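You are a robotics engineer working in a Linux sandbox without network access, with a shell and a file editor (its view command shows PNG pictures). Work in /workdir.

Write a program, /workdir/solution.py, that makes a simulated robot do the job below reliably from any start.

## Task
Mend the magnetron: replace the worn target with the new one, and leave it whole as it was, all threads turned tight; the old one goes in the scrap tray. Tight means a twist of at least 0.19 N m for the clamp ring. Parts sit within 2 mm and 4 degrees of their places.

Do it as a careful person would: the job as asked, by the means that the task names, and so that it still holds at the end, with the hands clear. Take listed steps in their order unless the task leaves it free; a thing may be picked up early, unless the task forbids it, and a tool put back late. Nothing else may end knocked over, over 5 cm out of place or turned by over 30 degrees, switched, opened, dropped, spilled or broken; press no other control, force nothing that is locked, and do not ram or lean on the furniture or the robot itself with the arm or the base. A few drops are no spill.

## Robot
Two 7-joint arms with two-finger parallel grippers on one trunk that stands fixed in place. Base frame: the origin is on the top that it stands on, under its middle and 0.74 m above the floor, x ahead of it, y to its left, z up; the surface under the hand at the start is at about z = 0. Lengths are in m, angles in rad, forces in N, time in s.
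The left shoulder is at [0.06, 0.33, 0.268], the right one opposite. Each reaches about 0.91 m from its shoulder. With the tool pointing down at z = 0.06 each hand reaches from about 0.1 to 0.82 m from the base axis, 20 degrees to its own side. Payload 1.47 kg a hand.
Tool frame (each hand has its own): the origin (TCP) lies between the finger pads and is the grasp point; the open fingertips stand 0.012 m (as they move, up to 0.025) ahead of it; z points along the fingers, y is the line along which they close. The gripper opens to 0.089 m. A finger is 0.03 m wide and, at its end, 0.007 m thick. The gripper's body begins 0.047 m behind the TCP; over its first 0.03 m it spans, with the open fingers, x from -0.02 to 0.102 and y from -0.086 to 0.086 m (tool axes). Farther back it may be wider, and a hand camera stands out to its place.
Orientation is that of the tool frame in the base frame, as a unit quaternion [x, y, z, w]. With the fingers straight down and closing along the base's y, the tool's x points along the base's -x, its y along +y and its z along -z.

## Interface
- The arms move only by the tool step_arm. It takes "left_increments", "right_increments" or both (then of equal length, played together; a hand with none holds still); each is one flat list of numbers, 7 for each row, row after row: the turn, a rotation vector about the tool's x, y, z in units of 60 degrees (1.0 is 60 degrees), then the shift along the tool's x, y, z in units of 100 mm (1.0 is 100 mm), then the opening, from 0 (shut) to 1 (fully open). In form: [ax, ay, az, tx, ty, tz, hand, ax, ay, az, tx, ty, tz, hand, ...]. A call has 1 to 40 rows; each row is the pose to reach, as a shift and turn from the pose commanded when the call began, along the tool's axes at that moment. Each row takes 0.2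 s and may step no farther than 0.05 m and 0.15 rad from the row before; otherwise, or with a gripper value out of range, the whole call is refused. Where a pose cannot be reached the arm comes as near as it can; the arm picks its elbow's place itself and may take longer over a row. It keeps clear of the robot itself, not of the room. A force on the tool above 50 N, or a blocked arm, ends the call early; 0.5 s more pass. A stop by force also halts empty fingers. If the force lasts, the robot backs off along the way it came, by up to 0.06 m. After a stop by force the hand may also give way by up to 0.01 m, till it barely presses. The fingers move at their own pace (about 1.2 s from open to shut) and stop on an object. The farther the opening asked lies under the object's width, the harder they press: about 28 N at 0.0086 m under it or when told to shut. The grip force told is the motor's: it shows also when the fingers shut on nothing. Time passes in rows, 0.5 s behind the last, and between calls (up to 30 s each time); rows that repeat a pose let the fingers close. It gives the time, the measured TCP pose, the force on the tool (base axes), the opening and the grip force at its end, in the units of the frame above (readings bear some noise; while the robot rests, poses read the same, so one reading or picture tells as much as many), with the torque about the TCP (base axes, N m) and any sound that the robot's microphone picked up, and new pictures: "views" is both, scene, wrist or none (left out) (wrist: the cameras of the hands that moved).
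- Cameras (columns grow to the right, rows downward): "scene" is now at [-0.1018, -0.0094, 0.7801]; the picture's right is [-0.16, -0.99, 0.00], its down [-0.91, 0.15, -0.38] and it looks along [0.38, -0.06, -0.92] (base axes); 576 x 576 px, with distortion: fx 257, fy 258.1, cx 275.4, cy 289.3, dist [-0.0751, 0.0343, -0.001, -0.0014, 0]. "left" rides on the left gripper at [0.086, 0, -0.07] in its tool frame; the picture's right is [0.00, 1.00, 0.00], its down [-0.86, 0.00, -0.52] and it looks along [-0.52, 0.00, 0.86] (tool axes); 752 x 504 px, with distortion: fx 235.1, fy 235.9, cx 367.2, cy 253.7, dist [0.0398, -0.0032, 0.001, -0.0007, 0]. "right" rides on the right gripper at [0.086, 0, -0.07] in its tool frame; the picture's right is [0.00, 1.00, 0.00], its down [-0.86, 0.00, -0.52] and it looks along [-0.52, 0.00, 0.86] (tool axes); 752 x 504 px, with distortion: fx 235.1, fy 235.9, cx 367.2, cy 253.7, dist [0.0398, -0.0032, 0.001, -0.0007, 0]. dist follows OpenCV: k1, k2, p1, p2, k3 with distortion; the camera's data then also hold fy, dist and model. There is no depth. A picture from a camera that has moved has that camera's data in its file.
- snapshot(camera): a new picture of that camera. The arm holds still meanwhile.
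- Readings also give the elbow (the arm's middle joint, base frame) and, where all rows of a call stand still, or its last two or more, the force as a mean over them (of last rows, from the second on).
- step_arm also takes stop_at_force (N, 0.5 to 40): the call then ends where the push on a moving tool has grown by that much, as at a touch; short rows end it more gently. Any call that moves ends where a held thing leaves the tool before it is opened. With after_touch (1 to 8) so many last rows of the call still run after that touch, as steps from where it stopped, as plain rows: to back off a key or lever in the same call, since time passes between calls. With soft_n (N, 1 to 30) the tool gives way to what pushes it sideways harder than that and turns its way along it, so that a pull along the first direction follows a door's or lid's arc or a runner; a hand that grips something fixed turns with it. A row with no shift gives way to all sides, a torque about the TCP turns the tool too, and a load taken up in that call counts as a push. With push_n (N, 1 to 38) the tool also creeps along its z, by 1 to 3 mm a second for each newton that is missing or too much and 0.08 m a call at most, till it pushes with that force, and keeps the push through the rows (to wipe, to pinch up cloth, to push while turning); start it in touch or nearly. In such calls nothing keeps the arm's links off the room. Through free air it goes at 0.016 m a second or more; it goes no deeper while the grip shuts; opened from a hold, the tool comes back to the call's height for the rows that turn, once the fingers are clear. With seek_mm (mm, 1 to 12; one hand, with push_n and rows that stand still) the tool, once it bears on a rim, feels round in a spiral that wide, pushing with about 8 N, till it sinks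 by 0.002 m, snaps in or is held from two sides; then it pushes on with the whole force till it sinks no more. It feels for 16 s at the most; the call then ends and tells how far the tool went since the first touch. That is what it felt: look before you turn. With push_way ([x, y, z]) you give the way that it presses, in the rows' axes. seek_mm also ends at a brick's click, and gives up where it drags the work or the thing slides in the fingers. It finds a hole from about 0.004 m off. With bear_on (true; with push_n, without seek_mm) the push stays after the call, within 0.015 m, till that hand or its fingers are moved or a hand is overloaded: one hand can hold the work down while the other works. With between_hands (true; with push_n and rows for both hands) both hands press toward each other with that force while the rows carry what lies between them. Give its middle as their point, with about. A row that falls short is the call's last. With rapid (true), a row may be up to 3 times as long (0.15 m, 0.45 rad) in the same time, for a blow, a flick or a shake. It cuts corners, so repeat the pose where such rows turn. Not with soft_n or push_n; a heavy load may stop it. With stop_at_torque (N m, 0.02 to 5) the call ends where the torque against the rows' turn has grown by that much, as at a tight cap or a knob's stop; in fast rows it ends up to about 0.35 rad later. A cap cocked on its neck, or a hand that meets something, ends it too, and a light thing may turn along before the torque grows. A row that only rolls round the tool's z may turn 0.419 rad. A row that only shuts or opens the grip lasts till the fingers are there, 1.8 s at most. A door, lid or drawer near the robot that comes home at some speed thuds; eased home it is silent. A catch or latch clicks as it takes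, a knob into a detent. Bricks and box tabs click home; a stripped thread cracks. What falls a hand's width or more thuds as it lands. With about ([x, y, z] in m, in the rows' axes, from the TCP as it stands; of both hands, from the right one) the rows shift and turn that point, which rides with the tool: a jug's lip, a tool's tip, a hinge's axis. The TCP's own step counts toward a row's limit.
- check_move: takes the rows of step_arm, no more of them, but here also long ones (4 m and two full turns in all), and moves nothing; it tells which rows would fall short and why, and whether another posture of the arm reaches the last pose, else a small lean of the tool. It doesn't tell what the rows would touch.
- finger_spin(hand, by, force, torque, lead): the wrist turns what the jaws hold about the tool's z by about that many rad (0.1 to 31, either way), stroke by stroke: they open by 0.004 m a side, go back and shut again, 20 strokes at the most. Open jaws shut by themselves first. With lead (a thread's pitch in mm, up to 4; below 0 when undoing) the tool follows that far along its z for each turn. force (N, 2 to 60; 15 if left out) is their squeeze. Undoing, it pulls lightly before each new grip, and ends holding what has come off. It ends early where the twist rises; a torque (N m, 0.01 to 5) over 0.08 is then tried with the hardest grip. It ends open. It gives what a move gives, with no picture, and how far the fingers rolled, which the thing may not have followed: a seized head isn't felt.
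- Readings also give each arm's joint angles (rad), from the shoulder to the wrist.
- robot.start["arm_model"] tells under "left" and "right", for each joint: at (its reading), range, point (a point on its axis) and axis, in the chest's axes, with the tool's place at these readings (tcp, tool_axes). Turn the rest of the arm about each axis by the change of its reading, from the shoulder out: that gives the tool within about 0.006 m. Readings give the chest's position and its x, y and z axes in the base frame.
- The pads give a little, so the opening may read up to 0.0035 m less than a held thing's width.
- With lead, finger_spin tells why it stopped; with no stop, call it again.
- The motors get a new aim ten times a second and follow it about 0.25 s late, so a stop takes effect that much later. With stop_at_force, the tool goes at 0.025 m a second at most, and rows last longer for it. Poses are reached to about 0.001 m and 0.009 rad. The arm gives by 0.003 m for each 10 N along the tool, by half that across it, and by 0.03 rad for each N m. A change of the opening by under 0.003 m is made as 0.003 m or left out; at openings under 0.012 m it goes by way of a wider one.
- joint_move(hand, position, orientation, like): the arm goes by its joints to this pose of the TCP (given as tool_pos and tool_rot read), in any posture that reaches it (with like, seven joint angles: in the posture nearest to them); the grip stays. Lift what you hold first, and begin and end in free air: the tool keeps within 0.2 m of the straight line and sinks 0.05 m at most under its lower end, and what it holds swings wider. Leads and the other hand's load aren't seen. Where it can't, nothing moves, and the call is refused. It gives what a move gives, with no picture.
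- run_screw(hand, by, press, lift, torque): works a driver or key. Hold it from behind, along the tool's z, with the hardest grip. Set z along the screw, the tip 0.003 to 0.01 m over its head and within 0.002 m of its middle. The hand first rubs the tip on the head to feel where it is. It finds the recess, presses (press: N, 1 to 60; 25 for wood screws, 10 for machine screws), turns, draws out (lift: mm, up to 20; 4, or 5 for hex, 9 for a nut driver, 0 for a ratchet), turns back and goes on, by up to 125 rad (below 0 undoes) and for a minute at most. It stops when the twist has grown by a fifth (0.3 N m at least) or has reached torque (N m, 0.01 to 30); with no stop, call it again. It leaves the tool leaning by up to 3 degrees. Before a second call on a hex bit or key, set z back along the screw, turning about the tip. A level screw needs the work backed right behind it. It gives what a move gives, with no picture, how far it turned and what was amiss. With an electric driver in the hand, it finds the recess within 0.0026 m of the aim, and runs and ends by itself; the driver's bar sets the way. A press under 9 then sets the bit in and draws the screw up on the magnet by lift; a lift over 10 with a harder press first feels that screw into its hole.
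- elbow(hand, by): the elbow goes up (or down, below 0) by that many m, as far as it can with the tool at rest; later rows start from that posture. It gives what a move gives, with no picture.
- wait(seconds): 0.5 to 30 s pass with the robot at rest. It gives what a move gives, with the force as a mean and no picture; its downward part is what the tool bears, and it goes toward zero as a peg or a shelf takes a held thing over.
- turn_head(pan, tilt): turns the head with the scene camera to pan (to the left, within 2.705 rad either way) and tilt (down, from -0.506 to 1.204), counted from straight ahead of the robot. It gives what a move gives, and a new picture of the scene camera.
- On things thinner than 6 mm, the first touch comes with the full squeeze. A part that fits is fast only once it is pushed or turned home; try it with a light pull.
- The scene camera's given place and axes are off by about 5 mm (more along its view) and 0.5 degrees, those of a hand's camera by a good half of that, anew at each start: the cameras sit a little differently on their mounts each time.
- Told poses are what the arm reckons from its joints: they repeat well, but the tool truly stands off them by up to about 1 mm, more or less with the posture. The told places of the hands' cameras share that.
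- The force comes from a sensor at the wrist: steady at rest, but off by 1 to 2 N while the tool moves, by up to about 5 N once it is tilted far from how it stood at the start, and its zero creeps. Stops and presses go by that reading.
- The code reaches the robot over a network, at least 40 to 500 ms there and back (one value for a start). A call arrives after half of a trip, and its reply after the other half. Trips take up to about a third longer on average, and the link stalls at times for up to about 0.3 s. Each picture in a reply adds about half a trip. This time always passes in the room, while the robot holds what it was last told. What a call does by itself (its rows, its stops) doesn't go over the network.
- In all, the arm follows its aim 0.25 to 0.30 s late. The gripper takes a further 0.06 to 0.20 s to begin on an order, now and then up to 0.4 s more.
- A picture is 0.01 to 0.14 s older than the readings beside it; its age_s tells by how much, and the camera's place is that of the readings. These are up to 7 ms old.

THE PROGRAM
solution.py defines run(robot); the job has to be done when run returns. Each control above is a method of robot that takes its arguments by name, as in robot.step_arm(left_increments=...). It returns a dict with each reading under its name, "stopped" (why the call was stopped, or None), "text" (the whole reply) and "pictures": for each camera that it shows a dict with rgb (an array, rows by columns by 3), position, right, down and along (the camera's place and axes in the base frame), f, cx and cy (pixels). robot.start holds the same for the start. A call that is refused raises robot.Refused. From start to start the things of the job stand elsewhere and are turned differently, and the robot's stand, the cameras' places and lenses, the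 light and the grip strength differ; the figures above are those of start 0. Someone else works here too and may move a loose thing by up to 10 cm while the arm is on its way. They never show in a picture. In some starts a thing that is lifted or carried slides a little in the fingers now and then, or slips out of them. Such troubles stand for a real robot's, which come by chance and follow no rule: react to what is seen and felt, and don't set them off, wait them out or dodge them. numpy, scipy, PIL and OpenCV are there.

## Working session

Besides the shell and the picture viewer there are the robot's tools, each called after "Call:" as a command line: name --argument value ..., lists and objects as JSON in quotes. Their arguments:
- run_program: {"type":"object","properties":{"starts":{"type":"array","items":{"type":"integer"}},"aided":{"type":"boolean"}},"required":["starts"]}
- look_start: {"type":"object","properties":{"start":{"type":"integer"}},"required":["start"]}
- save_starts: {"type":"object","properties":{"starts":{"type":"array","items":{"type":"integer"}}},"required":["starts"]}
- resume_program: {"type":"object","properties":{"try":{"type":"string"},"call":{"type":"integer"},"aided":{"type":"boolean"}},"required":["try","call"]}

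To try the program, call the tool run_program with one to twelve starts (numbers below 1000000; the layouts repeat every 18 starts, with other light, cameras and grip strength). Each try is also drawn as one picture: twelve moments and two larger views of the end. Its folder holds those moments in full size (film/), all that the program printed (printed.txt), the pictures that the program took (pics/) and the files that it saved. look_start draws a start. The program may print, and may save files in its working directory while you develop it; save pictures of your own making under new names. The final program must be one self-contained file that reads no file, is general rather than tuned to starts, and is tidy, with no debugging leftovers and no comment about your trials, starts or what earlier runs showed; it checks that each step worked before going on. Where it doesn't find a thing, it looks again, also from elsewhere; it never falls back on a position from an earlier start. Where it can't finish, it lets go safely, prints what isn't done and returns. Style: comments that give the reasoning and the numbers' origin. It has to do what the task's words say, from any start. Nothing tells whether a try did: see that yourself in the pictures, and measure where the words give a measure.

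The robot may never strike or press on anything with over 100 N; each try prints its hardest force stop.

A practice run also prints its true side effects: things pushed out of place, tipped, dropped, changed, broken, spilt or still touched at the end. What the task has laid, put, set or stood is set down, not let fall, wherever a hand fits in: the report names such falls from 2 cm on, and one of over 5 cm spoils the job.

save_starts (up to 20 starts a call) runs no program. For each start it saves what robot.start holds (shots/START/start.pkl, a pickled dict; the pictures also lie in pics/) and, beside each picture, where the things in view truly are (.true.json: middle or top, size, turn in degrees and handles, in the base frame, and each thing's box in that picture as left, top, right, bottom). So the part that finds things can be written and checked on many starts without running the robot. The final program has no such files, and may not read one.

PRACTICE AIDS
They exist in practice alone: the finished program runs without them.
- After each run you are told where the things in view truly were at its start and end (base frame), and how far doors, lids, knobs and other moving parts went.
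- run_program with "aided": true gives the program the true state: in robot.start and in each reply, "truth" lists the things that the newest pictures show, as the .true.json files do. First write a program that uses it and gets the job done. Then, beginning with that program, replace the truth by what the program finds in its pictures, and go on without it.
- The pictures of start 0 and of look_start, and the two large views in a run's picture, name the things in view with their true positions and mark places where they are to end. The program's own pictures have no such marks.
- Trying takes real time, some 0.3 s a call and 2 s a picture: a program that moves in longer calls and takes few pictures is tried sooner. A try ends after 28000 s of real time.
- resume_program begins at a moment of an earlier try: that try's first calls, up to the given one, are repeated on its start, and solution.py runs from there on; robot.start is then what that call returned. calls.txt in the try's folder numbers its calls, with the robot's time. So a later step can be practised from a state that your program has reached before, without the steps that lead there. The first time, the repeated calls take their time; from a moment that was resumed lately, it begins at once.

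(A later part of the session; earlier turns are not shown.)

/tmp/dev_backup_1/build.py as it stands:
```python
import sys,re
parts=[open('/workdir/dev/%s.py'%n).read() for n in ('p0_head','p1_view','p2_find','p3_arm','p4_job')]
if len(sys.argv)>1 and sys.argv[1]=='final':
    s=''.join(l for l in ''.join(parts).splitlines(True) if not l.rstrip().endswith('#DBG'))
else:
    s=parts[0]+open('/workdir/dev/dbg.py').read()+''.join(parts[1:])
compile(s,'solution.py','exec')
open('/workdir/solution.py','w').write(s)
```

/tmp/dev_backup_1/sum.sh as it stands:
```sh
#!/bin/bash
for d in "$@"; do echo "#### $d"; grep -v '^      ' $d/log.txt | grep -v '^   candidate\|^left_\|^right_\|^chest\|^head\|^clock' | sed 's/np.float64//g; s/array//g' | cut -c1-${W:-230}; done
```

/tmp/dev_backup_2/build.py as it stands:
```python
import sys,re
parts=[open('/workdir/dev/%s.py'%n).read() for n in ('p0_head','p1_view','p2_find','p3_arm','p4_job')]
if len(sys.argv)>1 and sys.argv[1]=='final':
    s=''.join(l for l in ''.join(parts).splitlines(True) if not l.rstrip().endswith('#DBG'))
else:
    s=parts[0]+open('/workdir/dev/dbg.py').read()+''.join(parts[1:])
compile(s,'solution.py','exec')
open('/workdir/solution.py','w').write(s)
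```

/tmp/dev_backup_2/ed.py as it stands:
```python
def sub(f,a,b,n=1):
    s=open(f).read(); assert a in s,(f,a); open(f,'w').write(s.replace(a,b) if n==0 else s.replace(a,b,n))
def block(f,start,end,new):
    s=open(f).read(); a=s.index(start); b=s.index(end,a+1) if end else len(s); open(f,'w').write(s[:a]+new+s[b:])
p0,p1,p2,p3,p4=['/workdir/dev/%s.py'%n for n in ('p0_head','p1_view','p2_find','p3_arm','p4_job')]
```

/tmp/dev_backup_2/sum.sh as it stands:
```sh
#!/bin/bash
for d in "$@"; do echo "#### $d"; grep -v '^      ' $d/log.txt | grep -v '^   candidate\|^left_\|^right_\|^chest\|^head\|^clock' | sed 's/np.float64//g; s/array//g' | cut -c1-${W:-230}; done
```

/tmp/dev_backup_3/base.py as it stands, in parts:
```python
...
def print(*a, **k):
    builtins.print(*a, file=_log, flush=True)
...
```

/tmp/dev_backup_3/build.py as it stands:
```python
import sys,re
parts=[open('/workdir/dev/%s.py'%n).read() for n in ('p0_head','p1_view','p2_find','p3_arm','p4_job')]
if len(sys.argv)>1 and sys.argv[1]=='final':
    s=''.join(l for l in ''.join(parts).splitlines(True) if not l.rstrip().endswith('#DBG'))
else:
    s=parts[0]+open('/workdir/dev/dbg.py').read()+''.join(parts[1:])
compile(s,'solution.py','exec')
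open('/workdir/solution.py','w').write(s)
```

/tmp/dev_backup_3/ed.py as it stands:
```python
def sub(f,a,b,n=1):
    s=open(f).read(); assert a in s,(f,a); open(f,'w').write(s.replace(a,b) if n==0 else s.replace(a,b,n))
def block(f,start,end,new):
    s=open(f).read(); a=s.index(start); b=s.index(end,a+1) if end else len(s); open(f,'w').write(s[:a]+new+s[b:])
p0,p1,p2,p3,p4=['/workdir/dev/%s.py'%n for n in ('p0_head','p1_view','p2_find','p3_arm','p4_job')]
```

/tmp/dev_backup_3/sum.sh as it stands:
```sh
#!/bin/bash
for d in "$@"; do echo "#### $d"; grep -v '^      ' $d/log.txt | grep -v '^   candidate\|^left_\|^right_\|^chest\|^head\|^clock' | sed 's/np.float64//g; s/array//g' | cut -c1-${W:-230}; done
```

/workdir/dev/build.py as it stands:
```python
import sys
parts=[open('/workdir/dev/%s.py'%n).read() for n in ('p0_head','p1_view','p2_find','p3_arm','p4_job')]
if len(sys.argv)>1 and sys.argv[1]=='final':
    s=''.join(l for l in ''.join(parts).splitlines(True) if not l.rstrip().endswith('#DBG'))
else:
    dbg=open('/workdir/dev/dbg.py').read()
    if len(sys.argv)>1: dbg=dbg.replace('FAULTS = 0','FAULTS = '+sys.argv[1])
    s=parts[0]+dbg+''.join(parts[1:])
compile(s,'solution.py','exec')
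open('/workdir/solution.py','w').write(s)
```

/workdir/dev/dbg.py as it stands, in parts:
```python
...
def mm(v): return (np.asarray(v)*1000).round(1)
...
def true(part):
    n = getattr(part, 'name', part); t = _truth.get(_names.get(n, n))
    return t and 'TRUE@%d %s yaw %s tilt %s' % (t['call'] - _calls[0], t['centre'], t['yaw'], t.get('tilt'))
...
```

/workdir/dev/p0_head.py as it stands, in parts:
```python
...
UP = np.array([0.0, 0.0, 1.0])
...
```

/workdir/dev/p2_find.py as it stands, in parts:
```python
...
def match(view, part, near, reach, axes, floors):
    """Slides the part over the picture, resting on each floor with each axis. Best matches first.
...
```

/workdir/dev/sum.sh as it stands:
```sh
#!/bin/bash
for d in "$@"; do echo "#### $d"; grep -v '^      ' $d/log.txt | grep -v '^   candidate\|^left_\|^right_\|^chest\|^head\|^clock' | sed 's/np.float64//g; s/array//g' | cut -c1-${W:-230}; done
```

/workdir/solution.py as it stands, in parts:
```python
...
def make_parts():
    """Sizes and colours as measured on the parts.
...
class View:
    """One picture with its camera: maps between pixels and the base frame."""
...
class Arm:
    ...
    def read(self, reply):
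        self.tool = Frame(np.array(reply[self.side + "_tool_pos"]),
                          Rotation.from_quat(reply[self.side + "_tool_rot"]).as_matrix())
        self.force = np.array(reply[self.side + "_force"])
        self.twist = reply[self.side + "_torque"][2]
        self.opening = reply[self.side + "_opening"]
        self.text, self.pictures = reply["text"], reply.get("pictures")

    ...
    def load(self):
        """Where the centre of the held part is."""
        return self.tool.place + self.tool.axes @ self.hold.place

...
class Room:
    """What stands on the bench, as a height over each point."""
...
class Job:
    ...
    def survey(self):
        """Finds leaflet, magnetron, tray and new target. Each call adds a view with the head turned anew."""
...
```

```bash
cd /workdir && cat > dev/t_survey.py <<'EOF'
import sys, glob, json, time, re, os, numpy as np, cv2
os.chdir('/tmp')
src=open('/workdir/solution.py').read()
exec(src)
def log(*a): print(*[str(x).replace('np.float64','') for x in a])
def pic(f):
    d=json.load(open(f[:-4]+'.json')); d['rgb']=cv2.imread(f)[...,::-1].copy(); return d
for d in sys.argv[1:]:
    d='/workdir/'+d
    fs=sorted(glob.glob(d+'/pics/0[0-9][0-9]_*.png'))
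    fs=[f for f in fs if not f.split('/')[-1].startswith('000')][:3]
    txt=open(d+'/log.txt').read()
    print('####',d,[f.split('/')[-1] for f in fs], re.findall(r'TRUE@\d+ (shield \[.*?\]|new target \[.*?\]|scrap tray \[.*?\])',txt)[:3])
    t0=time.time()
    job=Job.__new__(Job); job.shield,job.ring,job.worn,job.new=job.parts=make_parts(); job.room=Room(job.parts); job.duds=[]; job.arm=None
    views=[View(pic(f)) for f in fs]
    job.views=views[:2]; job.scene=lambda *a,**k: views[2]
    class A: base=np.zeros(3)
    job.arms=[A,A]
    try: job.survey()
    except Trouble as t: print('TROUBLE',t)
    print('%.1f s'%(time.time()-t0))
EOF
python3 dev/build.py; python3 dev/t_survey.py runs/020_start* 2>&1 | cut -c1-260
```

```text
#### /workdir/runs/020_start11 ['005_left.png', '010_right.png', '014_scene.png'] ['shield [0.15, 0.2, 0.11]', 'scrap tray [0.19, 0.44, 0.011]', 'new target [0.155, -0.049, 0.023]']
leaflet 0.9025149345397949 [0.3316 0.2621 0.    ] -6.000000000000001 None
found shield [([150.7, 200.0], 1.69), ([155.2, 200.0], 1.68), ([156.7, 200.0], 1.68), ([138.7, 190.7], 1.48), ([120.0, -53.5], 0.13)] None
tray 0.9880504608154297 [0.198 0.436 0.   ] 0.0 None
found new target [([164.0, -60.2], 2.16), ([154.9, -55.3], 2.16), ([154.9, -59.5], 2.15), ([160.0, -52.2], 2.14), ([164.3, -48.6], 2.12), ([188.4, 400.0], 0.27), ([182.8, 400.0], 0.26), ([222.7, 417.3], 0.19)] None
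2.5 s
#### /workdir/runs/020_start12 ['005_left.png', '010_right.png', '015_scene.png'] ['shield [0.15, -0.2, 0.11]', 'scrap tray [0.19, 0.04, 0.011]', 'new target [0.273, -0.355, 0.023]']
leaflet 0.9766404032707214 [ 0.3842 -0.2387  0.    ] -12.000000000000002 None
found shield [([140.5, -200.0], 1.53), ([150.7, -200.0], 1.52), ([156.1, -196.1], 1.51), ([147.0, -200.0], 1.51), ([218.4, -302.7], 0.13), ([217.0, -303.0], 0.12), ([223.0, -297.0], 0.12), ([216.6, -300.8], 0.11)] None
tray 0.9980007410049438 [0.19 0.04 0.  ] 0.0 None
found new target [([270.4, -339.2], 1.76), ([274.7, -341.2], 1.75), ([274.5, -349.0], 1.74), ([275.1, -350.3], 1.73), ([270.1, -353.4], 1.73), ([260.3, -356.6], 1.72)] None
2.3 s
#### /workdir/runs/020_start13 ['005_left.png', '010_right.png', '014_scene.png'] ['shield [0.15, 0.2, 0.11]', 'scrap tray [0.19, 0.44, 0.011]', 'new target [0.16, 0.031, 0.023]']
leaflet 0.9125595688819885 [0.3728 0.3101 0.    ] -6.000000000000001 None
found shield [([156.7, 206.5], 1.63), ([151.7, 195.9], 1.63), ([150.8, 190.8], 1.58), ([140.3, 191.9], 1.57), ([123.9, 15.7], 0.09), ([127.8, 24.3], 0.09), ([258.5, 235.4], 0.08), ([261.7, 235.4], 0.08)] None
tray 0.976004958152771 [0.194 0.44  0.   ] 0.0 None
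found new target [([160.0, 27.1], 2.23), ([160.0, 22.2], 2.12), ([160.0, 22.2], 2.12), ([164.2, 20.9], 2.06), ([168.1, 44.1], 1.88), ([180.3, 47.9], 0.95), ([217.6, 400.0], 0.25), ([219.5, 400.0], 0.24)] None
2.7 s
#### /workdir/runs/020_start14 ['005_left.png', '010_right.png', '014_scene.png'] ['shield [0.15, 0.2, 0.11]', 'scrap tray [0.19, 0.44, 0.011]', 'new target [0.158, -0.039, 0.023]']
leaflet 0.9375669956207275 [0.3736 0.2795 0.    ] -10.0 None
found shield [([150.8, 200.0], 1.56), ([153.5, 200.0], 1.52), ([152.6, 207.4], 1.52), ([138.2, 200.0], 1.49), ([116.5, -36.5], 0.09), ([116.5, -21.0], 0.08), ([258.5, 235.4], 0.07), ([261.7, 235.4], 0.06)] None
tray 0.9814465045928955 [0.194 0.44  0.   ] 0.0 None
found new target [([160.0, -40.0], 2.16), ([156.0, -36.0], 2.16), ([168.6, -31.4], 2.15), ([168.4, -20.9], 2.06), ([178.9, -27.4], 1.78), ([186.5, 409.0], 0.26), ([177.8, 404.5], 0.24), ([219.6, 400.0], 0.18)] None
2.4 s
#### /workdir/runs/020_start15 ['005_left.png', '010_right.png', '014_scene.png'] ['shield [0.15, 0.2, 0.11]', 'scrap tray [0.19, 0.44, 0.011]', 'new target [0.227, 0.001, 0.023]']
leaflet 0.8730481266975403 [0.3251 0.3632 0.    ] -16.0 None
found shield [([150.2, 203.3], 1.61), ([140.5, 200.0], 1.59), ([155.4, 190.8], 1.59), ([139.3, 203.9], 1.56), ([144.3, 207.8], 1.55), ([258.6, 226.1], 0.1), ([261.7, 230.9], 0.09), ([175.1, 0.0], 0.09)] None
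tray 0.9859623908996582 [0.19  0.444 0.   ] 0.0 None
found new target [([221.4, 4.3], 2.26), ([222.5, 4.4], 2.24), ([220.4, 0.0], 2.22), ([232.0, -4.0], 2.22), ([232.0, 4.0], 2.2), ([222.5, 18.1], 2.0), ([221.4, 18.6], 1.96), ([236.1, -20.7], 1.0)] None
2.4 s
#### /workdir/runs/020_start16 ['005_left.png', '010_right.png', '014_scene.png'] ['shield [0.15, -0.1, 0.11]', 'new target [0.242, -0.345, 0.023]', 'shield [0.15, -0.1, 0.11]']
leaflet 0.959618091583252 [ 0.3967 -0.2233  0.    ] -4.0 None
found shield [([151.1, -97.9], 1.67), ([146.8, -93.2], 1.65), ([143.0, -98.7], 1.65), ([141.9, -98.1], 1.65), ([160.0, -99.4], 1.65), ([156.5, -97.7], 1.64), ([141.7, -98.3], 1.64), ([141.6, -92.9], 1.63)] None
tray 0.9943643808364868 [0.198 0.14  0.   ] 0.0 None
found new target [([240.0, -343.5], 1.79), ([240.0, -337.8], 1.77), ([246.8, -339.7], 1.75), ([240.0, -330.7], 1.74), ([246.8, -340.3], 1.74), ([240.0, -341.6], 1.74), ([211.2, 116.3], 0.15), ([226.7, 137.7], 0.13)] None
2.3 s
#### /workdir/runs/020_start17 ['005_left.png', '010_right.png', '014_scene.png'] ['shield [0.15, 0.2, 0.11]', 'scrap tray [0.19, 0.44, 0.011]', 'new target [0.138, -0.027, 0.023]']
leaflet 0.9406002163887024 [0.3463 0.2166 0.    ] 8.0 None
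found shield [([147.0, 200.0], 1.67), ([155.4, 200.0], 1.66), ([140.4, 200.0], 1.65), ([142.1, 200.0], 1.65), ([141.9, 200.0], 1.64), ([98.9, -16.9], 0.13), ([98.9, -18.9], 0.13), ([96.6, -27.5], 0.13)] None
tray 0.9862831234931946 [0.19 0.44 0.  ] 0.0 None
found new target [([143.3, -20.9], 2.21), ([139.1, -20.9], 2.21), ([143.8, -23.8], 2.2), ([140.8, -25.6], 2.18), ([129.5, -25.8], 2.18), ([140.8, -19.2], 2.18), ([140.9, -23.3], 2.17), ([129.4, -18.9], 2.16)] None
2.2 s
#### /workdir/runs/020_start3 ['005_left.png', '010_right.png', '014_scene.png'] ['shield [0.15, 0.2, 0.11]', 'scrap tray [0.19, 0.44, 0.011]', 'new target [0.21, 0.013, 0.023]']
leaflet 0.9300389885902405 [0.3543 0.2711 0.    ] -8.0 None
found shield [([140.4, 195.9], 1.63), ([143.7, 200.0], 1.61), ([151.7, 200.0], 1.61), ([155.4, 190.8], 1.6), ([140.4, 200.0], 1.59), ([168.0, 19.9], 0.09), ([168.0, 20.0], 0.09), ([261.7, 235.4], 0.08)] None
tray 0.9856202602386475 [0.182 0.44  0.   ] 0.0 None
found new target [([204.1, 16.3], 2.24), ([203.9, 20.3], 2.24), ([209.1, 13.6], 2.24), ([212.6, 19.0], 2.23), ([209.1, 21.8], 2.23), ([220.1, 4.0], 2.22), ([221.5, 13.9], 2.21), ([212.2, 8.1], 2.21)] None
2.2 s
#### /workdir/runs/020_start5 ['005_left.png', '010_right.png', '014_scene.png'] ['shield [0.15, 0.2, 0.11]', 'scrap tray [0.19, 0.44, 0.011]', 'new target [0.212, -0.032, 0.023]']
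leaflet 0.9558804631233215 [0.3477 0.2551 0.    ] 14.0 None
found shield [([152.9, 203.5], 1.73), ([138.9, 209.5], 1.72), ([153.5, 200.0], 1.72), ([140.9, 193.0], 1.7), ([146.1, 204.6], 1.7), ([261.7, 244.6], 0.09), ([170.2, -22.9], 0.09), ([258.6, 244.6], 0.09)] None
tray 0.9840589761734009 [0.194 0.44  0.   ] 0.0 None
found new target [([219.4, -27.6], 2.23), ([211.6, -19.3], 2.23), ([208.2, -20.4], 2.21), ([211.6, -32.3], 2.21), ([220.4, -20.4], 2.21), ([215.8, -32.1], 2.2), ([221.1, -27.4], 2.2), ([220.1, -19.9], 2.2)] None
2.3 s
#### /workdir/runs/020_start6 ['005_left.png', '010_right.png', '014_scene.png'] ['shield [0.15, 0.2, 0.11]', 'scrap tray [0.19, 0.44, 0.011]', 'new target [0.198, -0.059, 0.023]']
leaflet 0.9678571820259094 [0.3274 0.2363 0.    ] 10.0 None
found shield [([156.3, 196.3], 1.62), ([153.5, 200.0], 1.61), ([160.0, 204.6], 1.61), ([160.0, -47.2], 0.09), ([156.4, -58.3], 0.09), ([266.3, 240.0], 0.07)] None
tray 0.9837737083435059 [0.194 0.436 0.   ] 0.0 None
found new target [([207.7, -60.8], 2.18), ([200.0, -60.4], 2.18), ([207.9, -55.8], 2.17), ([204.2, -56.8], 2.17), ([200.0, -59.5], 2.16), ([204.4, -58.2], 2.13), ([190.9, 400.0], 0.18), ([228.5, 394.2], 0.12)] None
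2.2 s
#### /workdir/runs/020_start7 ['005_left.png', '010_right.png', '014_scene.png'] ['shield [0.15, 0.2, 0.11]', 'scrap tray [0.19, 0.44, 0.011]', 'new target [0.2, 0.036, 0.023]']
leaflet 0.879149317741394 [0.3574 0.3026 0.    ] -10.0 None
found shield [([150.2, 200.0], 1.55), ([160.0, 186.2], 1.52), ([160.0, 204.3], 1.49), ([164.4, 182.2], 1.41), ([140.4, 200.0], 1.29), ([164.1, 27.7], 0.09), ([266.3, 230.9], 0.08)] None
tray 0.9921590685844421 [0.194 0.44  0.   ] 0.0 None
found new target [([203.9, 36.1], 2.23), ([204.7, 40.0], 2.22), ([212.6, 27.4], 2.21), ([219.4, 23.5], 2.2), ([212.2, 20.3], 2.02), ([220.1, 19.9], 2.01), ([217.6, 400.0], 0.27), ([219.6, 400.0], 0.24)] None
2.2 s
#### /workdir/runs/020_start9 ['005_left.png', '010_right.png', '014_scene.png'] ['shield [0.15, 0.2, 0.11]', 'scrap tray [0.19, 0.44, 0.011]', 'new target [0.184, 0.054, 0.023]']
leaflet 0.8718428015708923 [0.3232 0.3018 0.    ] -12.000000000000002 None
found shield [([153.5, 203.3], 1.66), ([150.7, 195.4], 1.65), ([156.2, 211.3], 1.62), ([156.2, 220.9], 1.24), ([141.4, 61.4], 0.12), ([145.4, 61.8], 0.12), ([141.5, 62.1], 0.12), ([149.1, 58.2], 0.12)] None
tray 0.9928006529808044 [0.194 0.444 0.   ] 0.0 None
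found new target [([186.9, 58.2], 2.3), ([188.5, 60.8], 2.28), ([187.4, 48.4], 2.28), ([188.1, 59.8], 2.28), ([179.8, 60.2], 2.27), ([187.6, 63.5], 2.27), ([187.7, 60.6], 2.27), ([181.6, 53.0], 2.26)] None
2.2 s
```

```bash
cd /workdir && python3 - <<'EOF'
exec(open('dev/ed.py').read())
block(p4,'        votes = [sum(match(','    def view_over','''        fits = [[match(view, part, place, 0.015, [UP], [floor])[0] for view in self.views] for place in places]
        best = max(fits, key=lambda fits: sum(fit.score ** 2 for fit in fits))
        log("found", part.name, [(mm(fit.place)[:2].tolist(), round(fit.score, 2)) for fit in best], true(part))  #DBG
        return np.average([fit.place for fit in best], axis=0, weights=[fit.score ** 2 for fit in best])

''')
EOF
python3 dev/build.py; sed -i 's/    try: job.survey()/    try: job.survey(); print(mm(job.room.cathode), mm(job.room.rest))/' dev/t_survey.py; python3 dev/t_survey.py runs/020_start1[1-6] 2>&1 | cut -c1-200 | grep -v '^leaf\|^tray'
```

```text
#### /workdir/runs/020_start11 ['005_left.png', '010_right.png', '014_scene.png'] ['shield [0.15, 0.2, 0.11]', 'scrap tray [0.19, 0.44, 0.011]', 'new target [0.155, -0.049, 0.023]']
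found shield [([157.3, 200.0], 0.78), ([150.7, 200.0], 0.69), ([155.5, 200.0], 0.77)] None
found new target [([164.0, -47.1], 0.84), ([160.0, -52.3], 0.83), ([158.8, -55.1], 0.87)] None
[154.8 200.    0. ] [160.9 -51.6  23. ]
2.3 s
#### /workdir/runs/020_start12 ['005_left.png', '010_right.png', '015_scene.png'] ['shield [0.15, -0.2, 0.11]', 'scrap tray [0.19, 0.04, 0.011]', 'new target [0.273, -0.355, 0.023]']
found shield [([149.8, -200.0], 0.63), ([147.1, -200.0], 0.79), ([156.1, -196.1], 0.71)] None
found new target [([275.8, -350.0], 0.73), ([270.4, -355.7], 0.88), ([275.2, -353.6], 0.68)] None
[ 150.8 -198.7    0. ] [ 273.3 -353.4   23. ]
2.3 s
#### /workdir/runs/020_start13 ['005_left.png', '010_right.png', '014_scene.png'] ['shield [0.15, 0.2, 0.11]', 'scrap tray [0.19, 0.44, 0.011]', 'new target [0.16, 0.031, 0.023]']
found shield [([156.7, 206.5], 0.77), ([152.1, 192.5], 0.68), ([152.6, 198.2], 0.77)] None
found new target [([168.2, 43.4], 0.88), ([160.0, 27.1], 0.81), ([160.0, 22.6], 0.9)] None
[154.  199.6   0. ] [162.8  31.1  23. ]
2.3 s
#### /workdir/runs/020_start14 ['005_left.png', '010_right.png', '014_scene.png'] ['shield [0.15, 0.2, 0.11]', 'scrap tray [0.19, 0.44, 0.011]', 'new target [0.158, -0.039, 0.023]']
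found shield [([154.1, 200.0], 0.71), ([150.8, 200.0], 0.69), ([150.8, 207.4], 0.76)] None
found new target [([168.6, -31.4], 0.84), ([160.0, -40.0], 0.81), ([156.0, -36.0], 0.9)] None
[151.8 202.7   0. ] [161.3 -35.7  23. ]
2.3 s
#### /workdir/runs/020_start15 ['005_left.png', '010_right.png', '014_scene.png'] ['shield [0.15, 0.2, 0.11]', 'scrap tray [0.19, 0.44, 0.011]', 'new target [0.227, 0.001, 0.023]']
found shield [([150.2, 203.3], 0.76), ([154.9, 189.3], 0.67), ([146.3, 207.2], 0.76)] None
found new target [([229.4, 4.3], 0.88), ([233.5, -7.8], 0.84), ([221.4, 4.3], 0.89)] None
[150.1 200.7   0. ] [227.9   0.5  23. ]
2.3 s
#### /workdir/runs/020_start16 ['005_left.png', '010_right.png', '014_scene.png'] ['shield [0.15, -0.1, 0.11]', 'new target [0.242, -0.345, 0.023]', 'shield [0.15, -0.1, 0.11]']
found shield [([147.0, -93.7], 0.68), ([158.2, -97.9], 0.77), ([146.8, -93.5], 0.78)] None
found new target [([240.0, -332.6], 0.76), ([246.8, -340.1], 0.9), ([240.0, -343.5], 0.64)] None
[150.9 -95.1   0. ] [ 243.1 -338.5   23. ]
2.3 s
```

Call:
run_program --starts '[16,1,10,2]' --aided true

```text
start 16: the program ran to its end; ended at 676 s after 307 calls; force stops 0; side effects: none; picture: runs/021_start16/film.png
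truly, at the start (base frame, m): new target middle [0.242, -0.345, 0.023], turned -112.0 degrees; clamp ring middle [0.15, -0.1, 0.121], turned -90.0 degrees; ground shield middle [0.15, -0.1, 0.11], turned -90.0 degrees; worn target middle [0.15, -0.1, 0.123], turned -90.0 degrees; scrap top [0.19, 0.14, 0.004], turned -90.0 degrees; leaflet middle [0.487, -0.231, 0.133], turned -94.0 degrees; target rest middle [0.239, -0.344, 0.009], turned -112.0 degrees
truly, at the end (base frame, m): new target middle [0.15, -0.1, 0.123], turned -21.0 degrees; clamp ring middle [0.15, -0.1, 0.121], turned -41.0 degrees; ground shield middle [0.15, -0.1, 0.11], turned -93.0 degrees; worn target middle [0.187, 0.143, 0.009], turned -45.0 degrees; scrap top [0.19, 0.14, 0.004], turned -90.0 degrees; swab tub middle [0.548, 0.438, 0.069], turned -93.0 degrees

start 1: the program ran to its end; ended at 734 s after 385 calls; force stops 0; side effects: none; picture: runs/021_start1/film.png
truly, at the start (base frame, m): new target middle [0.126, 0.045, 0.023], turned -64.0 degrees; clamp ring middle [0.15, 0.2, 0.121], turned -90.0 degrees; ground shield middle [0.15, 0.2, 0.11], turned -90.0 degrees; worn target middle [0.15, 0.2, 0.123], turned -90.0 degrees; scrap top [0.19, 0.44, 0.004], turned -90.0 degrees; leaflet middle [0.435, 0.263, 0.133], turned -77.0 degrees; scrap tray middle [0.19, 0.44, 0.011], turned -90.0 degrees
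truly, at the end (base frame, m): new target middle [0.15, 0.2, 0.123], turned -154.0 degrees; clamp ring middle [0.15, 0.2, 0.121], turned -38.0 degrees; ground shield middle [0.15, 0.2, 0.11], turned -89.0 degrees; worn target middle [0.198, 0.46, 0.009], turned -51.0 degrees; scrap top [0.19, 0.44, 0.004], turned -90.0 degrees

start 10: the program ran to its end; ended at 991 s after 565 calls; force stops 0; side effects: none; picture: runs/021_start10/film.png
truly, at the start (base frame, m): new target middle [0.097, -0.216, 0.023], turned -122.0 degrees; clamp ring middle [0.15, 0.0, 0.121], turned -90.0 degrees; ground shield middle [0.15, 0.0, 0.11], turned -90.0 degrees; worn target middle [0.15, 0.0, 0.123], turned -90.0 degrees; scrap top [0.19, 0.24, 0.004], turned -90.0 degrees; leaflet middle [0.492, -0.119, 0.133], turned -91.0 degrees; scrap tray middle [0.19, 0.24, 0.011], turned -90.0 degrees
truly, at the end (base frame, m): new target middle [0.15, 0.0, 0.123], turned -29.0 degrees; clamp ring middle [0.15, 0.0, 0.121], turned 17.0 degrees; ground shield middle [0.15, 0.0, 0.11], turned -91.0 degrees; worn target middle [0.189, 0.236, 0.009], turned -135.0 degrees; scrap top [0.19, 0.24, 0.004], turned -90.0 degrees

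start 2: the program ran to its end; ended at 865 s after 461 calls; force stops 0; side effects: none; picture: runs/021_start2/film.png
truly, at the start (base frame, m): new target middle [0.219, -0.363, 0.023], turned -56.0 degrees; clamp ring middle [0.15, -0.2, 0.121], turned -90.0 degrees; ground shield middle [0.15, -0.2, 0.11], turned -90.0 degrees; worn target middle [0.15, -0.2, 0.123], turned -90.0 degrees; scrap top [0.19, 0.04, 0.004], turned -90.0 degrees; leaflet middle [0.476, -0.313, 0.133], turned -98.0 degrees; target rest middle [0.216, -0.365, 0.009], turned -56.0 degrees; scrap tray middle [0.19, 0.04, 0.011], turned -90.0 degrees
truly, at the end (base frame, m): new target middle [0.15, -0.2, 0.123], turned 35.0 degrees; clamp ring middle [0.15, -0.2, 0.121], turned -34.0 degrees; ground shield middle [0.15, -0.2, 0.11], turned -90.0 degrees; worn target middle [0.187, 0.039, 0.009], turned -45.0 degrees; scrap top [0.19, 0.04, 0.004], turned -90.0 degrees; swab tub middle [0.548, 0.338, 0.069], turned -93.0 degrees
```

```bash
cd /workdir && W=220 dev/sum.sh runs/021_start16 runs/021_start1; cat runs/021_start*/printed.txt
```

```text
#### runs/021_start16
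== [('shield', 'mh'), ('clamp ring', 'mh'), ('worn target', 'm'), ('new target', '')]
leaflet 0.9603968262672424 [ 0.3964 -0.2273  0.    ] -4.0 TRUE@-3 [0.487, -0.231, 0.133] yaw -94.0 tilt 0
found shield [([146.0, -94.0], 0.67), ([155.9, -98.3], 0.74), ([146.1, -93.9], 0.78)] TRUE@0 [0.15, -0.1, 0.11] yaw -90.0 tilt 0
tray 0.994351327419281 [0.186 0.144 0.   ] 0.0 None
found new target [([240.0, -332.6], 0.75), ([243.4, -340.1], 0.89), ([240.0, -343.5], 0.64)] TRUE@0 [0.242, -0.345, 0.023] yaw -112.0 tilt 0
   measure shield 0.84 [144.1 -97.5 106.5] [-0.2 -0.4] TRUE@0 [0.15, -0.1, 0.11] yaw -90.0 tilt 0
   measure shield 0.88 [ 150.8 -105.7  106.4] [ 0.  -0.6] TRUE@0 [0.15, -0.1, 0.11] yaw -90.0 tilt 0
axis by sight [149.8 -99.7   0. ]
axis by touch [149.8 -99.4  -1.4] [ 0.1  0.1 -0.1] [-15.  45. 105.]
   measure shield 0.79 [ 145.8 -103.   107.9] [ 0.1 -0.3] TRUE@0 [0.15, -0.1, 0.11] yaw -90.0 tilt 0
bias shield [-5.4 -0.2  0.7]
== [('shield', 'mh'), ('clamp ring', 'mh'), ('worn target', 'm'), ('new target', '')]
   sight shield 0.71 [318.5 -20.   21.5] tilt 0 to -118 TRUE@0 [0.32, -0.022, 0.025] yaw -165.0 tilt 0
== [('shield', ''), ('clamp ring', 'mh'), ('worn target', 'm'), ('new target', '')]
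   measure clamp ring 0.93 [ 148.4 -101.1  118.4] [-0.1 -0.2] TRUE@0 [0.15, -0.1, 0.121] yaw -90.0 tilt 0
bias clamp ring [-7.6 -0.   1.9]
ring free after 3.0000000000000004
   sight clamp ring 0.85 [340.3 120.1   5.9] tilt 1 to -154 TRUE@0 [0.341, 0.119, 0.009] yaw -95.0 tilt 0
== [('shield', ''), ('clamp ring', ''), ('worn target', 'm'), ('new target', '')]
   plan left cost 1.5 [149.8 -99.4 144.6] [-45.   0.   0.] width 0.038 True
tray 0.9098697900772095 [0.194 0.14  0.   ] 0.0 TRUE@0 [0.19, 0.14, 0.011] yaw -90.0 tilt 0
   sight worn target 0.91 [185.6 144.3   3.3] tilt 6 to -7 TRUE@0 [0.187, 0.143, 0.009] yaw -45.0 tilt 0
tray 0.8948318958282471 [0.194 0.14  0.   ] 0.0 TRUE@0 [0.19, 0.14, 0.011] yaw -90.0 tilt 0
== [('shield', ''), ('clamp ring', ''), ('worn target', 'h'), ('new target', '')]
   plan left cost 0.0 [ 241.5 -338.5   46. ] [-45.   0.   0.] width 0.038 True
   sight new target 0.90 [ 242.9 -344.9   19.6] tilt 1 to -146 TRUE@0 [0.242, -0.345, 0.023] yaw -112.0 tilt 0
   sight new target 0.88 [ 243.1 -345.6   21. ] tilt 1 to 166 TRUE@0 [0.242, -0.345, 0.023] yaw -112.0 tilt 0
   measure new target 0.96 [ 148.1 -101.2  134.6] [ 0.2 -0.3] TRUE@0 [0.148, -0.102, 0.137] yaw -22.0 tilt 0
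   hold [-3.2 -0.2 25.9] nominal [ 0.  0. 23.]
   offered at [ 0.2 -0.2 -1.4] TRUE@0 [0.15, -0.1, 0.123] yaw -22.0 tilt 0
   sought [ 0.5  1.2 -1.5]
   measure new target 0.90 [150.2 -98.3 120.6] [1.4 2. ] TRUE@0 [0.15, -0.1, 0.123] yaw -21.0 tilt 0
   hold [-3.  -0.3 25.4] nominal [ 0.  0. 23.]
   gap [ 0.4  1.1 -1. ]
   pushes [3.4 7.7 3.1 4.9]
   measure new target 0.97 [151.1 -97.4 122. ] [0.8 0.4] TRUE@0 [0.15, -0.1, 0.123] yaw -21.0 tilt 0
== [('shield', ''), ('clamp ring', ''), ('worn target', 'h'), ('new target', 'mh')]
   plan left cost 0.0 [341.3 119.8  25.1] [-15.   0.   0.] width 0.049 True
   sight clamp ring 0.84 [340.3 120.3   6.1] tilt 1 to -179 TRUE@0 [0.341, 0.119, 0.009] yaw -95.0 tilt 0
   sight clamp ring 0.77 [339.5 120.1   6.7] tilt 0 to 23 TRUE@0 [0.341, 0.119, 0.009] yaw -95.0 tilt 0
   measure clamp ring 0.68 [ 149.1 -100.4  139.1] [ 0.6 -0.3] TRUE@0 [0.15, -0.101, 0.142] yaw -34.0 tilt 0
   hold [-1.4 -0.2 18.3] nominal [ 0.   0.  17.5]
   offered at [-0.5 -0.5  2. ] TRUE@0 [0.15, -0.1, 0.124] yaw -34.0 tilt 0
   sought [-0.1 -0.5  2.1]
   measure clamp ring 0.65 [ 149.3 -100.1  121.3] [ 0.6 -0.3] TRUE@0 [0.15, -0.1, 0.124] yaw -30.0 tilt 0
   hold [-1.8 -0.1 18.5] nominal [ 0.   0.  17.5]
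   gap [-0.5 -0.7  1.6]
   turned 2.666666666666667 TRUE@0 [0.15, -0.1, 0.121] yaw -28.0 tilt 0
   twist 0.33 TRUE@0 [0.15, -0.1, 0.121] yaw -41.0 tilt 0
   measure clamp ring 0.94 [149.5 -99.6 119.2] [0.1 0. ] TRUE@0 [0.15, -0.1, 0.121] yaw -41.0 tilt 0
== [('shield', ''), ('clamp ring', 'mh'), ('worn target', 'h'), ('new target', 'mh')]
   plan left cost 0.0 [319.7 -20.7  40.7] [-30.   0.   0.] width 0.058 True
   sight shield 0.73 [321.2 -21.7  23.5] tilt 1 to -45 TRUE@0 [0.32, -0.022, 0.025] yaw -165.0 tilt 0
   sight shield 0.80 [321.5 -21.8  24.1] tilt 1 to 173 TRUE@0 [0.32, -0.022, 0.025] yaw -165.0 tilt 0
   measure shield 0.70 [149.6 -99.1 168.3] [-0.2 -0.5] TRUE@0 [0.148, -0.101, 0.169] yaw -90.0 tilt 0
   hold [ 0.4 -0.2 16. ] nominal [ 0.   0.  17.1]
   offered at [0.7 0.5 6.3] TRUE@0 [0.149, -0.101, 0.115] yaw -90.0 tilt 3
   sought [1.4 1.5 1.9]
   measure shield 0.68 [150.7 -98.6 110.6] [-0.3 -1. ] TRUE@0 [0.15, -0.1, 0.111] yaw -93.0 tilt 0
   hold [ 0.  -0.1 16. ] nominal [ 0.   0.  17.1]
   gap [0.9 0.8 1.9]
   shield proud by 1.3
   pressed [-2.   7.1 20.3] True
   shield proud by 0.2
#### runs/021_start1
== [('shield', 'mh'), ('clamp ring', 'mh'), ('worn target', 'm'), ('new target', '')]
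leaflet 0.9774305820465088 [0.344  0.2547 0.    ] 12.000000000000002 TRUE@-5 [0.435, 0.263, 0.133] yaw -77.0 tilt 0
found shield [([150.5, 199.9], 0.8), ([149.8, 191.9], 0.65), ([151.3, 207.4], 0.76)] TRUE@0 [0.15, 0.2, 0.11] yaw -90.0 tilt 0
tray 0.9941477179527283 [0.19 0.44 0.  ] 0.0 TRUE@-6 [0.19, 0.44, 0.011] yaw -90.0 tilt 0
found new target [([131.5, 44.0], 0.86), ([130.9, 39.3], 0.78), ([124.1, 48.1], 0.91)] TRUE@0 [0.126, 0.045, 0.023] yaw -64.0 tilt 0
   measure shield 0.79 [148.4 203.9 101.9] [-0.2 -0.7] TRUE@0 [0.15, 0.2, 0.11] yaw -90.0 tilt 0
   measure shield 0.81 [147.8 196.7 101. ] [-0.  -0.7] TRUE@0 [0.15, 0.2, 0.11] yaw -90.0 tilt 0
axis by sight [150.2 200.1   0. ]
axis by touch [150.4 200.4  -0.6] [ 0.  0. -0.] [-105.  -45.   15.]
   measure shield 0.87 [146.1 200.2 102.6] [-0.8  0.1] TRUE@0 [0.15, 0.2, 0.11] yaw -90.0 tilt 0
bias shield [-2.9  3.2  6.8]
== [('shield', 'mh'), ('clamp ring', 'mh'), ('worn target', 'm'), ('new target', '')]
   sight shield 0.70 [280.7 -19.3  22.8] tilt 0 to -62 TRUE@0 [0.28, -0.02, 0.025] yaw -15.0 tilt 0
== [('shield', ''), ('clamp ring', 'mh'), ('worn target', 'm'), ('new target', '')]
   measure clamp ring 0.94 [148.8 201.9 118.6] [ 0.2 -0.3] TRUE@0 [0.15, 0.2, 0.121] yaw -90.0 tilt 0
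bias clamp ring [-5.1  3.4  8.7]
ring free after 3.0000000000000004
   sight clamp ring 0.79 [300.6 121.2   6.7] tilt 0 to -124 TRUE@0 [0.3, 0.12, 0.009] yaw 72.0 tilt 0
== [('shield', ''), ('clamp ring', ''), ('worn target', 'm'), ('new target', '')]
   plan left cost 2.2 [150.4 200.4 145.4] [-30.   0.   0.] width 0.038 True
!! TROUBLE Lost('the worn target slipped out of the fingers') TRUE@0 [0.231, 0.275, 0.005] yaw -125.0 tilt 0
== [('shield', ''), ('clamp ring', ''), ('worn target', 'l'), ('new target', '')]
   guesses [([231.3, 284.4, 5.0], 0.77, 1), ([143.2, 204.0, 122.4], 0.59, 1), ([187.3, 240.0, 5.0], 0.57, 1), ([139.8, 200.4, 130.0], 0.57, 1), ([165.8, 219.7, 60.0], 0.52, 1), ([221.5, 280.0, 5.0], 0.46, 1)] TRUE@0 [0.2
   sight worn target 0.69 [231.4 276.7   2.9] tilt 5 to 70 TRUE@0 [0.231, 0.275, 0.005] yaw -125.0 tilt 0
== [('shield', ''), ('clamp ring', ''), ('worn target', 'a'), ('new target', '')]
   plan right cost 1.7 [232.2 278.4  27.4] [45.  0.  0.] width 0.038 True
   sight worn target 0.82 [230.9 276.    2. ] tilt 6 to 56 TRUE@0 [0.231, 0.275, 0.005] yaw -125.0 tilt 0
   sight worn target 0.76 [231.4 275.8   3.7] tilt 6 to -9 TRUE@0 [0.231, 0.275, 0.005] yaw -125.0 tilt 0
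   sight worn target 0.93 [397.7 -61.8   3.4] tilt 4 to -100 TRUE@0 [0.397, -0.063, 0.005] yaw -125.0 tilt 0
== [('shield', ''), ('clamp ring', ''), ('worn target', ''), ('new target', '')]
   plan left cost 0.7 [398.6 -60.7  28.8] [-45.   0.   0.] width 0.038 True
   sight worn target 0.94 [399.3 -63.3   5.5] tilt 4 to -61 TRUE@0 [0.397, -0.063, 0.005] yaw -125.0 tilt 0
   sight worn target 0.81 [400.1 -63.5   7. ] tilt 2 to -48 TRUE@0 [0.397, -0.063, 0.005] yaw -125.0 tilt 0
tray 0.7422360181808472 [0.194 0.444 0.   ] 0.0 TRUE@0 [0.19, 0.44, 0.011] yaw -90.0 tilt 0
   sight worn target 0.91 [197.2 461.6   7.6] tilt 1 to -155 TRUE@0 [0.198, 0.46, 0.009] yaw -51.0 tilt 0
tray 0.8796626329421997 [0.19  0.444 0.   ] 0.0 TRUE@0 [0.19, 0.44, 0.011] yaw -90.0 tilt 0
== [('shield', ''), ('clamp ring', ''), ('worn target', 'h'), ('new target', '')]
   plan right cost 0.7 [128.5  44.3  46. ] [45.  0.  0.] width 0.038 True
   sight new target 0.93 [126.7  46.   19.4] tilt 2 to 15 TRUE@0 [0.126, 0.045, 0.023] yaw -64.0 tilt 0
   sight new target 0.96 [126.8  45.7  21. ] tilt 1 to -72 TRUE@0 [0.126, 0.045, 0.023] yaw -64.0 tilt 0
   measure new target 0.86 [151.1 199.9 139.4] [ 1.  -1.1] TRUE@0 [0.149, 0.202, 0.139] yaw -154.0 tilt 0
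   hold [ 0.6 -0.  22. ] nominal [ 0.  0. 23.]
   offered at [ 0.7 -0.4  2.8] TRUE@0 [0.149, 0.202, 0.125] yaw -154.0 tilt 0
   sought [ 2.  -2.5  0.9]
   measure new target 0.94 [152.6 197.9 123.7] [ 1.5 -1.2] TRUE@0 [0.15, 0.2, 0.123] yaw -154.0 tilt 1
   hold [ 0.9 -0.1 21.6] nominal [ 0.  0. 23.]
   gap [ 2.2 -2.5  1.3]
   pushes [3.7 4.9 4.3 7.4]
   measure new target 1.00 [152.2 198.3 123.4] [ 2.2 -0.7] TRUE@0 [0.15, 0.2, 0.123] yaw -154.0 tilt 0
== [('shield', ''), ('clamp ring', ''), ('worn target', 'h'), ('new target', 'mh')]
   plan right cost 0.0 [301.  122.1  25.9] [60.  0.  0.] width 0.049 True
   sight clamp ring 0.79 [300.3 121.1   6.4] tilt 1 to -37 TRUE@0 [0.3, 0.12, 0.009] yaw 72.0 tilt 0
   sight clamp ring 0.80 [300.9 121.5   8.6] tilt 1 to -95 TRUE@0 [0.3, 0.12, 0.009] yaw 72.0 tilt 0
   measure clamp ring 0.74 [149.2 201.1 141.1] [-0.   0.2] TRUE@0 [0.149, 0.201, 0.142] yaw -33.0 tilt 0
   hold [-1.3 -0.  17.6] nominal [ 0.   0.  17.5]
   offered at [ 0.2 -0.3  3.2] TRUE@0 [0.15, 0.2, 0.124] yaw -34.0 tilt 0
   sought [ 0.8 -0.3  2.7]
   measure clamp ring 0.73 [150.9 200.4 123.4] [-0.  -0.2] TRUE@0 [0.15, 0.2, 0.124] yaw -33.0 tilt 0
   hold [-1.3 -0.  17.3] nominal [ 0.   0.  17.5]
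   gap [ 0.5 -0.1  3. ]
   turned 2.666666666666667 TRUE@0 [0.15, 0.2, 0.121] yaw -30.0 tilt 0
   twist 0.29 TRUE@0 [0.15, 0.2, 0.121] yaw -38.0 tilt 0
   measure clamp ring 0.93 [150.6 200.1 120.1] [ 0.2 -0.2] TRUE@0 [0.15, 0.2, 0.121] yaw -38.0 tilt 0
== [('shield', ''), ('clamp ring', 'mh'), ('worn target', 'h'), ('new target', 'mh')]
   plan right cost 0.0 [281.5 -18.8  41.5] [30.  0.  0.] width 0.058 True
   sight shield 0.72 [282.2 -18.5  24. ] tilt 2 to -133 TRUE@0 [0.28, -0.02, 0.025] yaw -15.0 tilt 0
   sight shield 0.66 [282.7 -18.6  24.9] tilt 1 to 20 TRUE@0 [0.28, -0.02, 0.025] yaw -15.0 tilt 0
   measure shield 0.71 [151.  201.2 169.4] [-0.9  0.6] TRUE@0 [0.149, 0.202, 0.169] yaw -90.0 tilt 0
   hold [-0.1 -0.2 15.8] nominal [ 0.   0.  17.1]
   offered at [ 1.  -0.2  9.5] TRUE@0 [0.149, 0.201, 0.118] yaw -90.0 tilt 2
   sought [ 1.  -1.8  2.8]
   measure shield 0.69 [151.6 199.5 112. ] [-1.6  1.1] TRUE@0 [0.15, 0.201, 0.111] yaw -90.0 tilt 1
   hold [-0.4 -0.2 15.9] nominal [ 0.   0.  17.1]
   gap [ 1.2 -1.   2.6]
   shield proud by 0.4
   pressed [ 0.2 -5.4 14.7] True
   shield proud by -0.6
```

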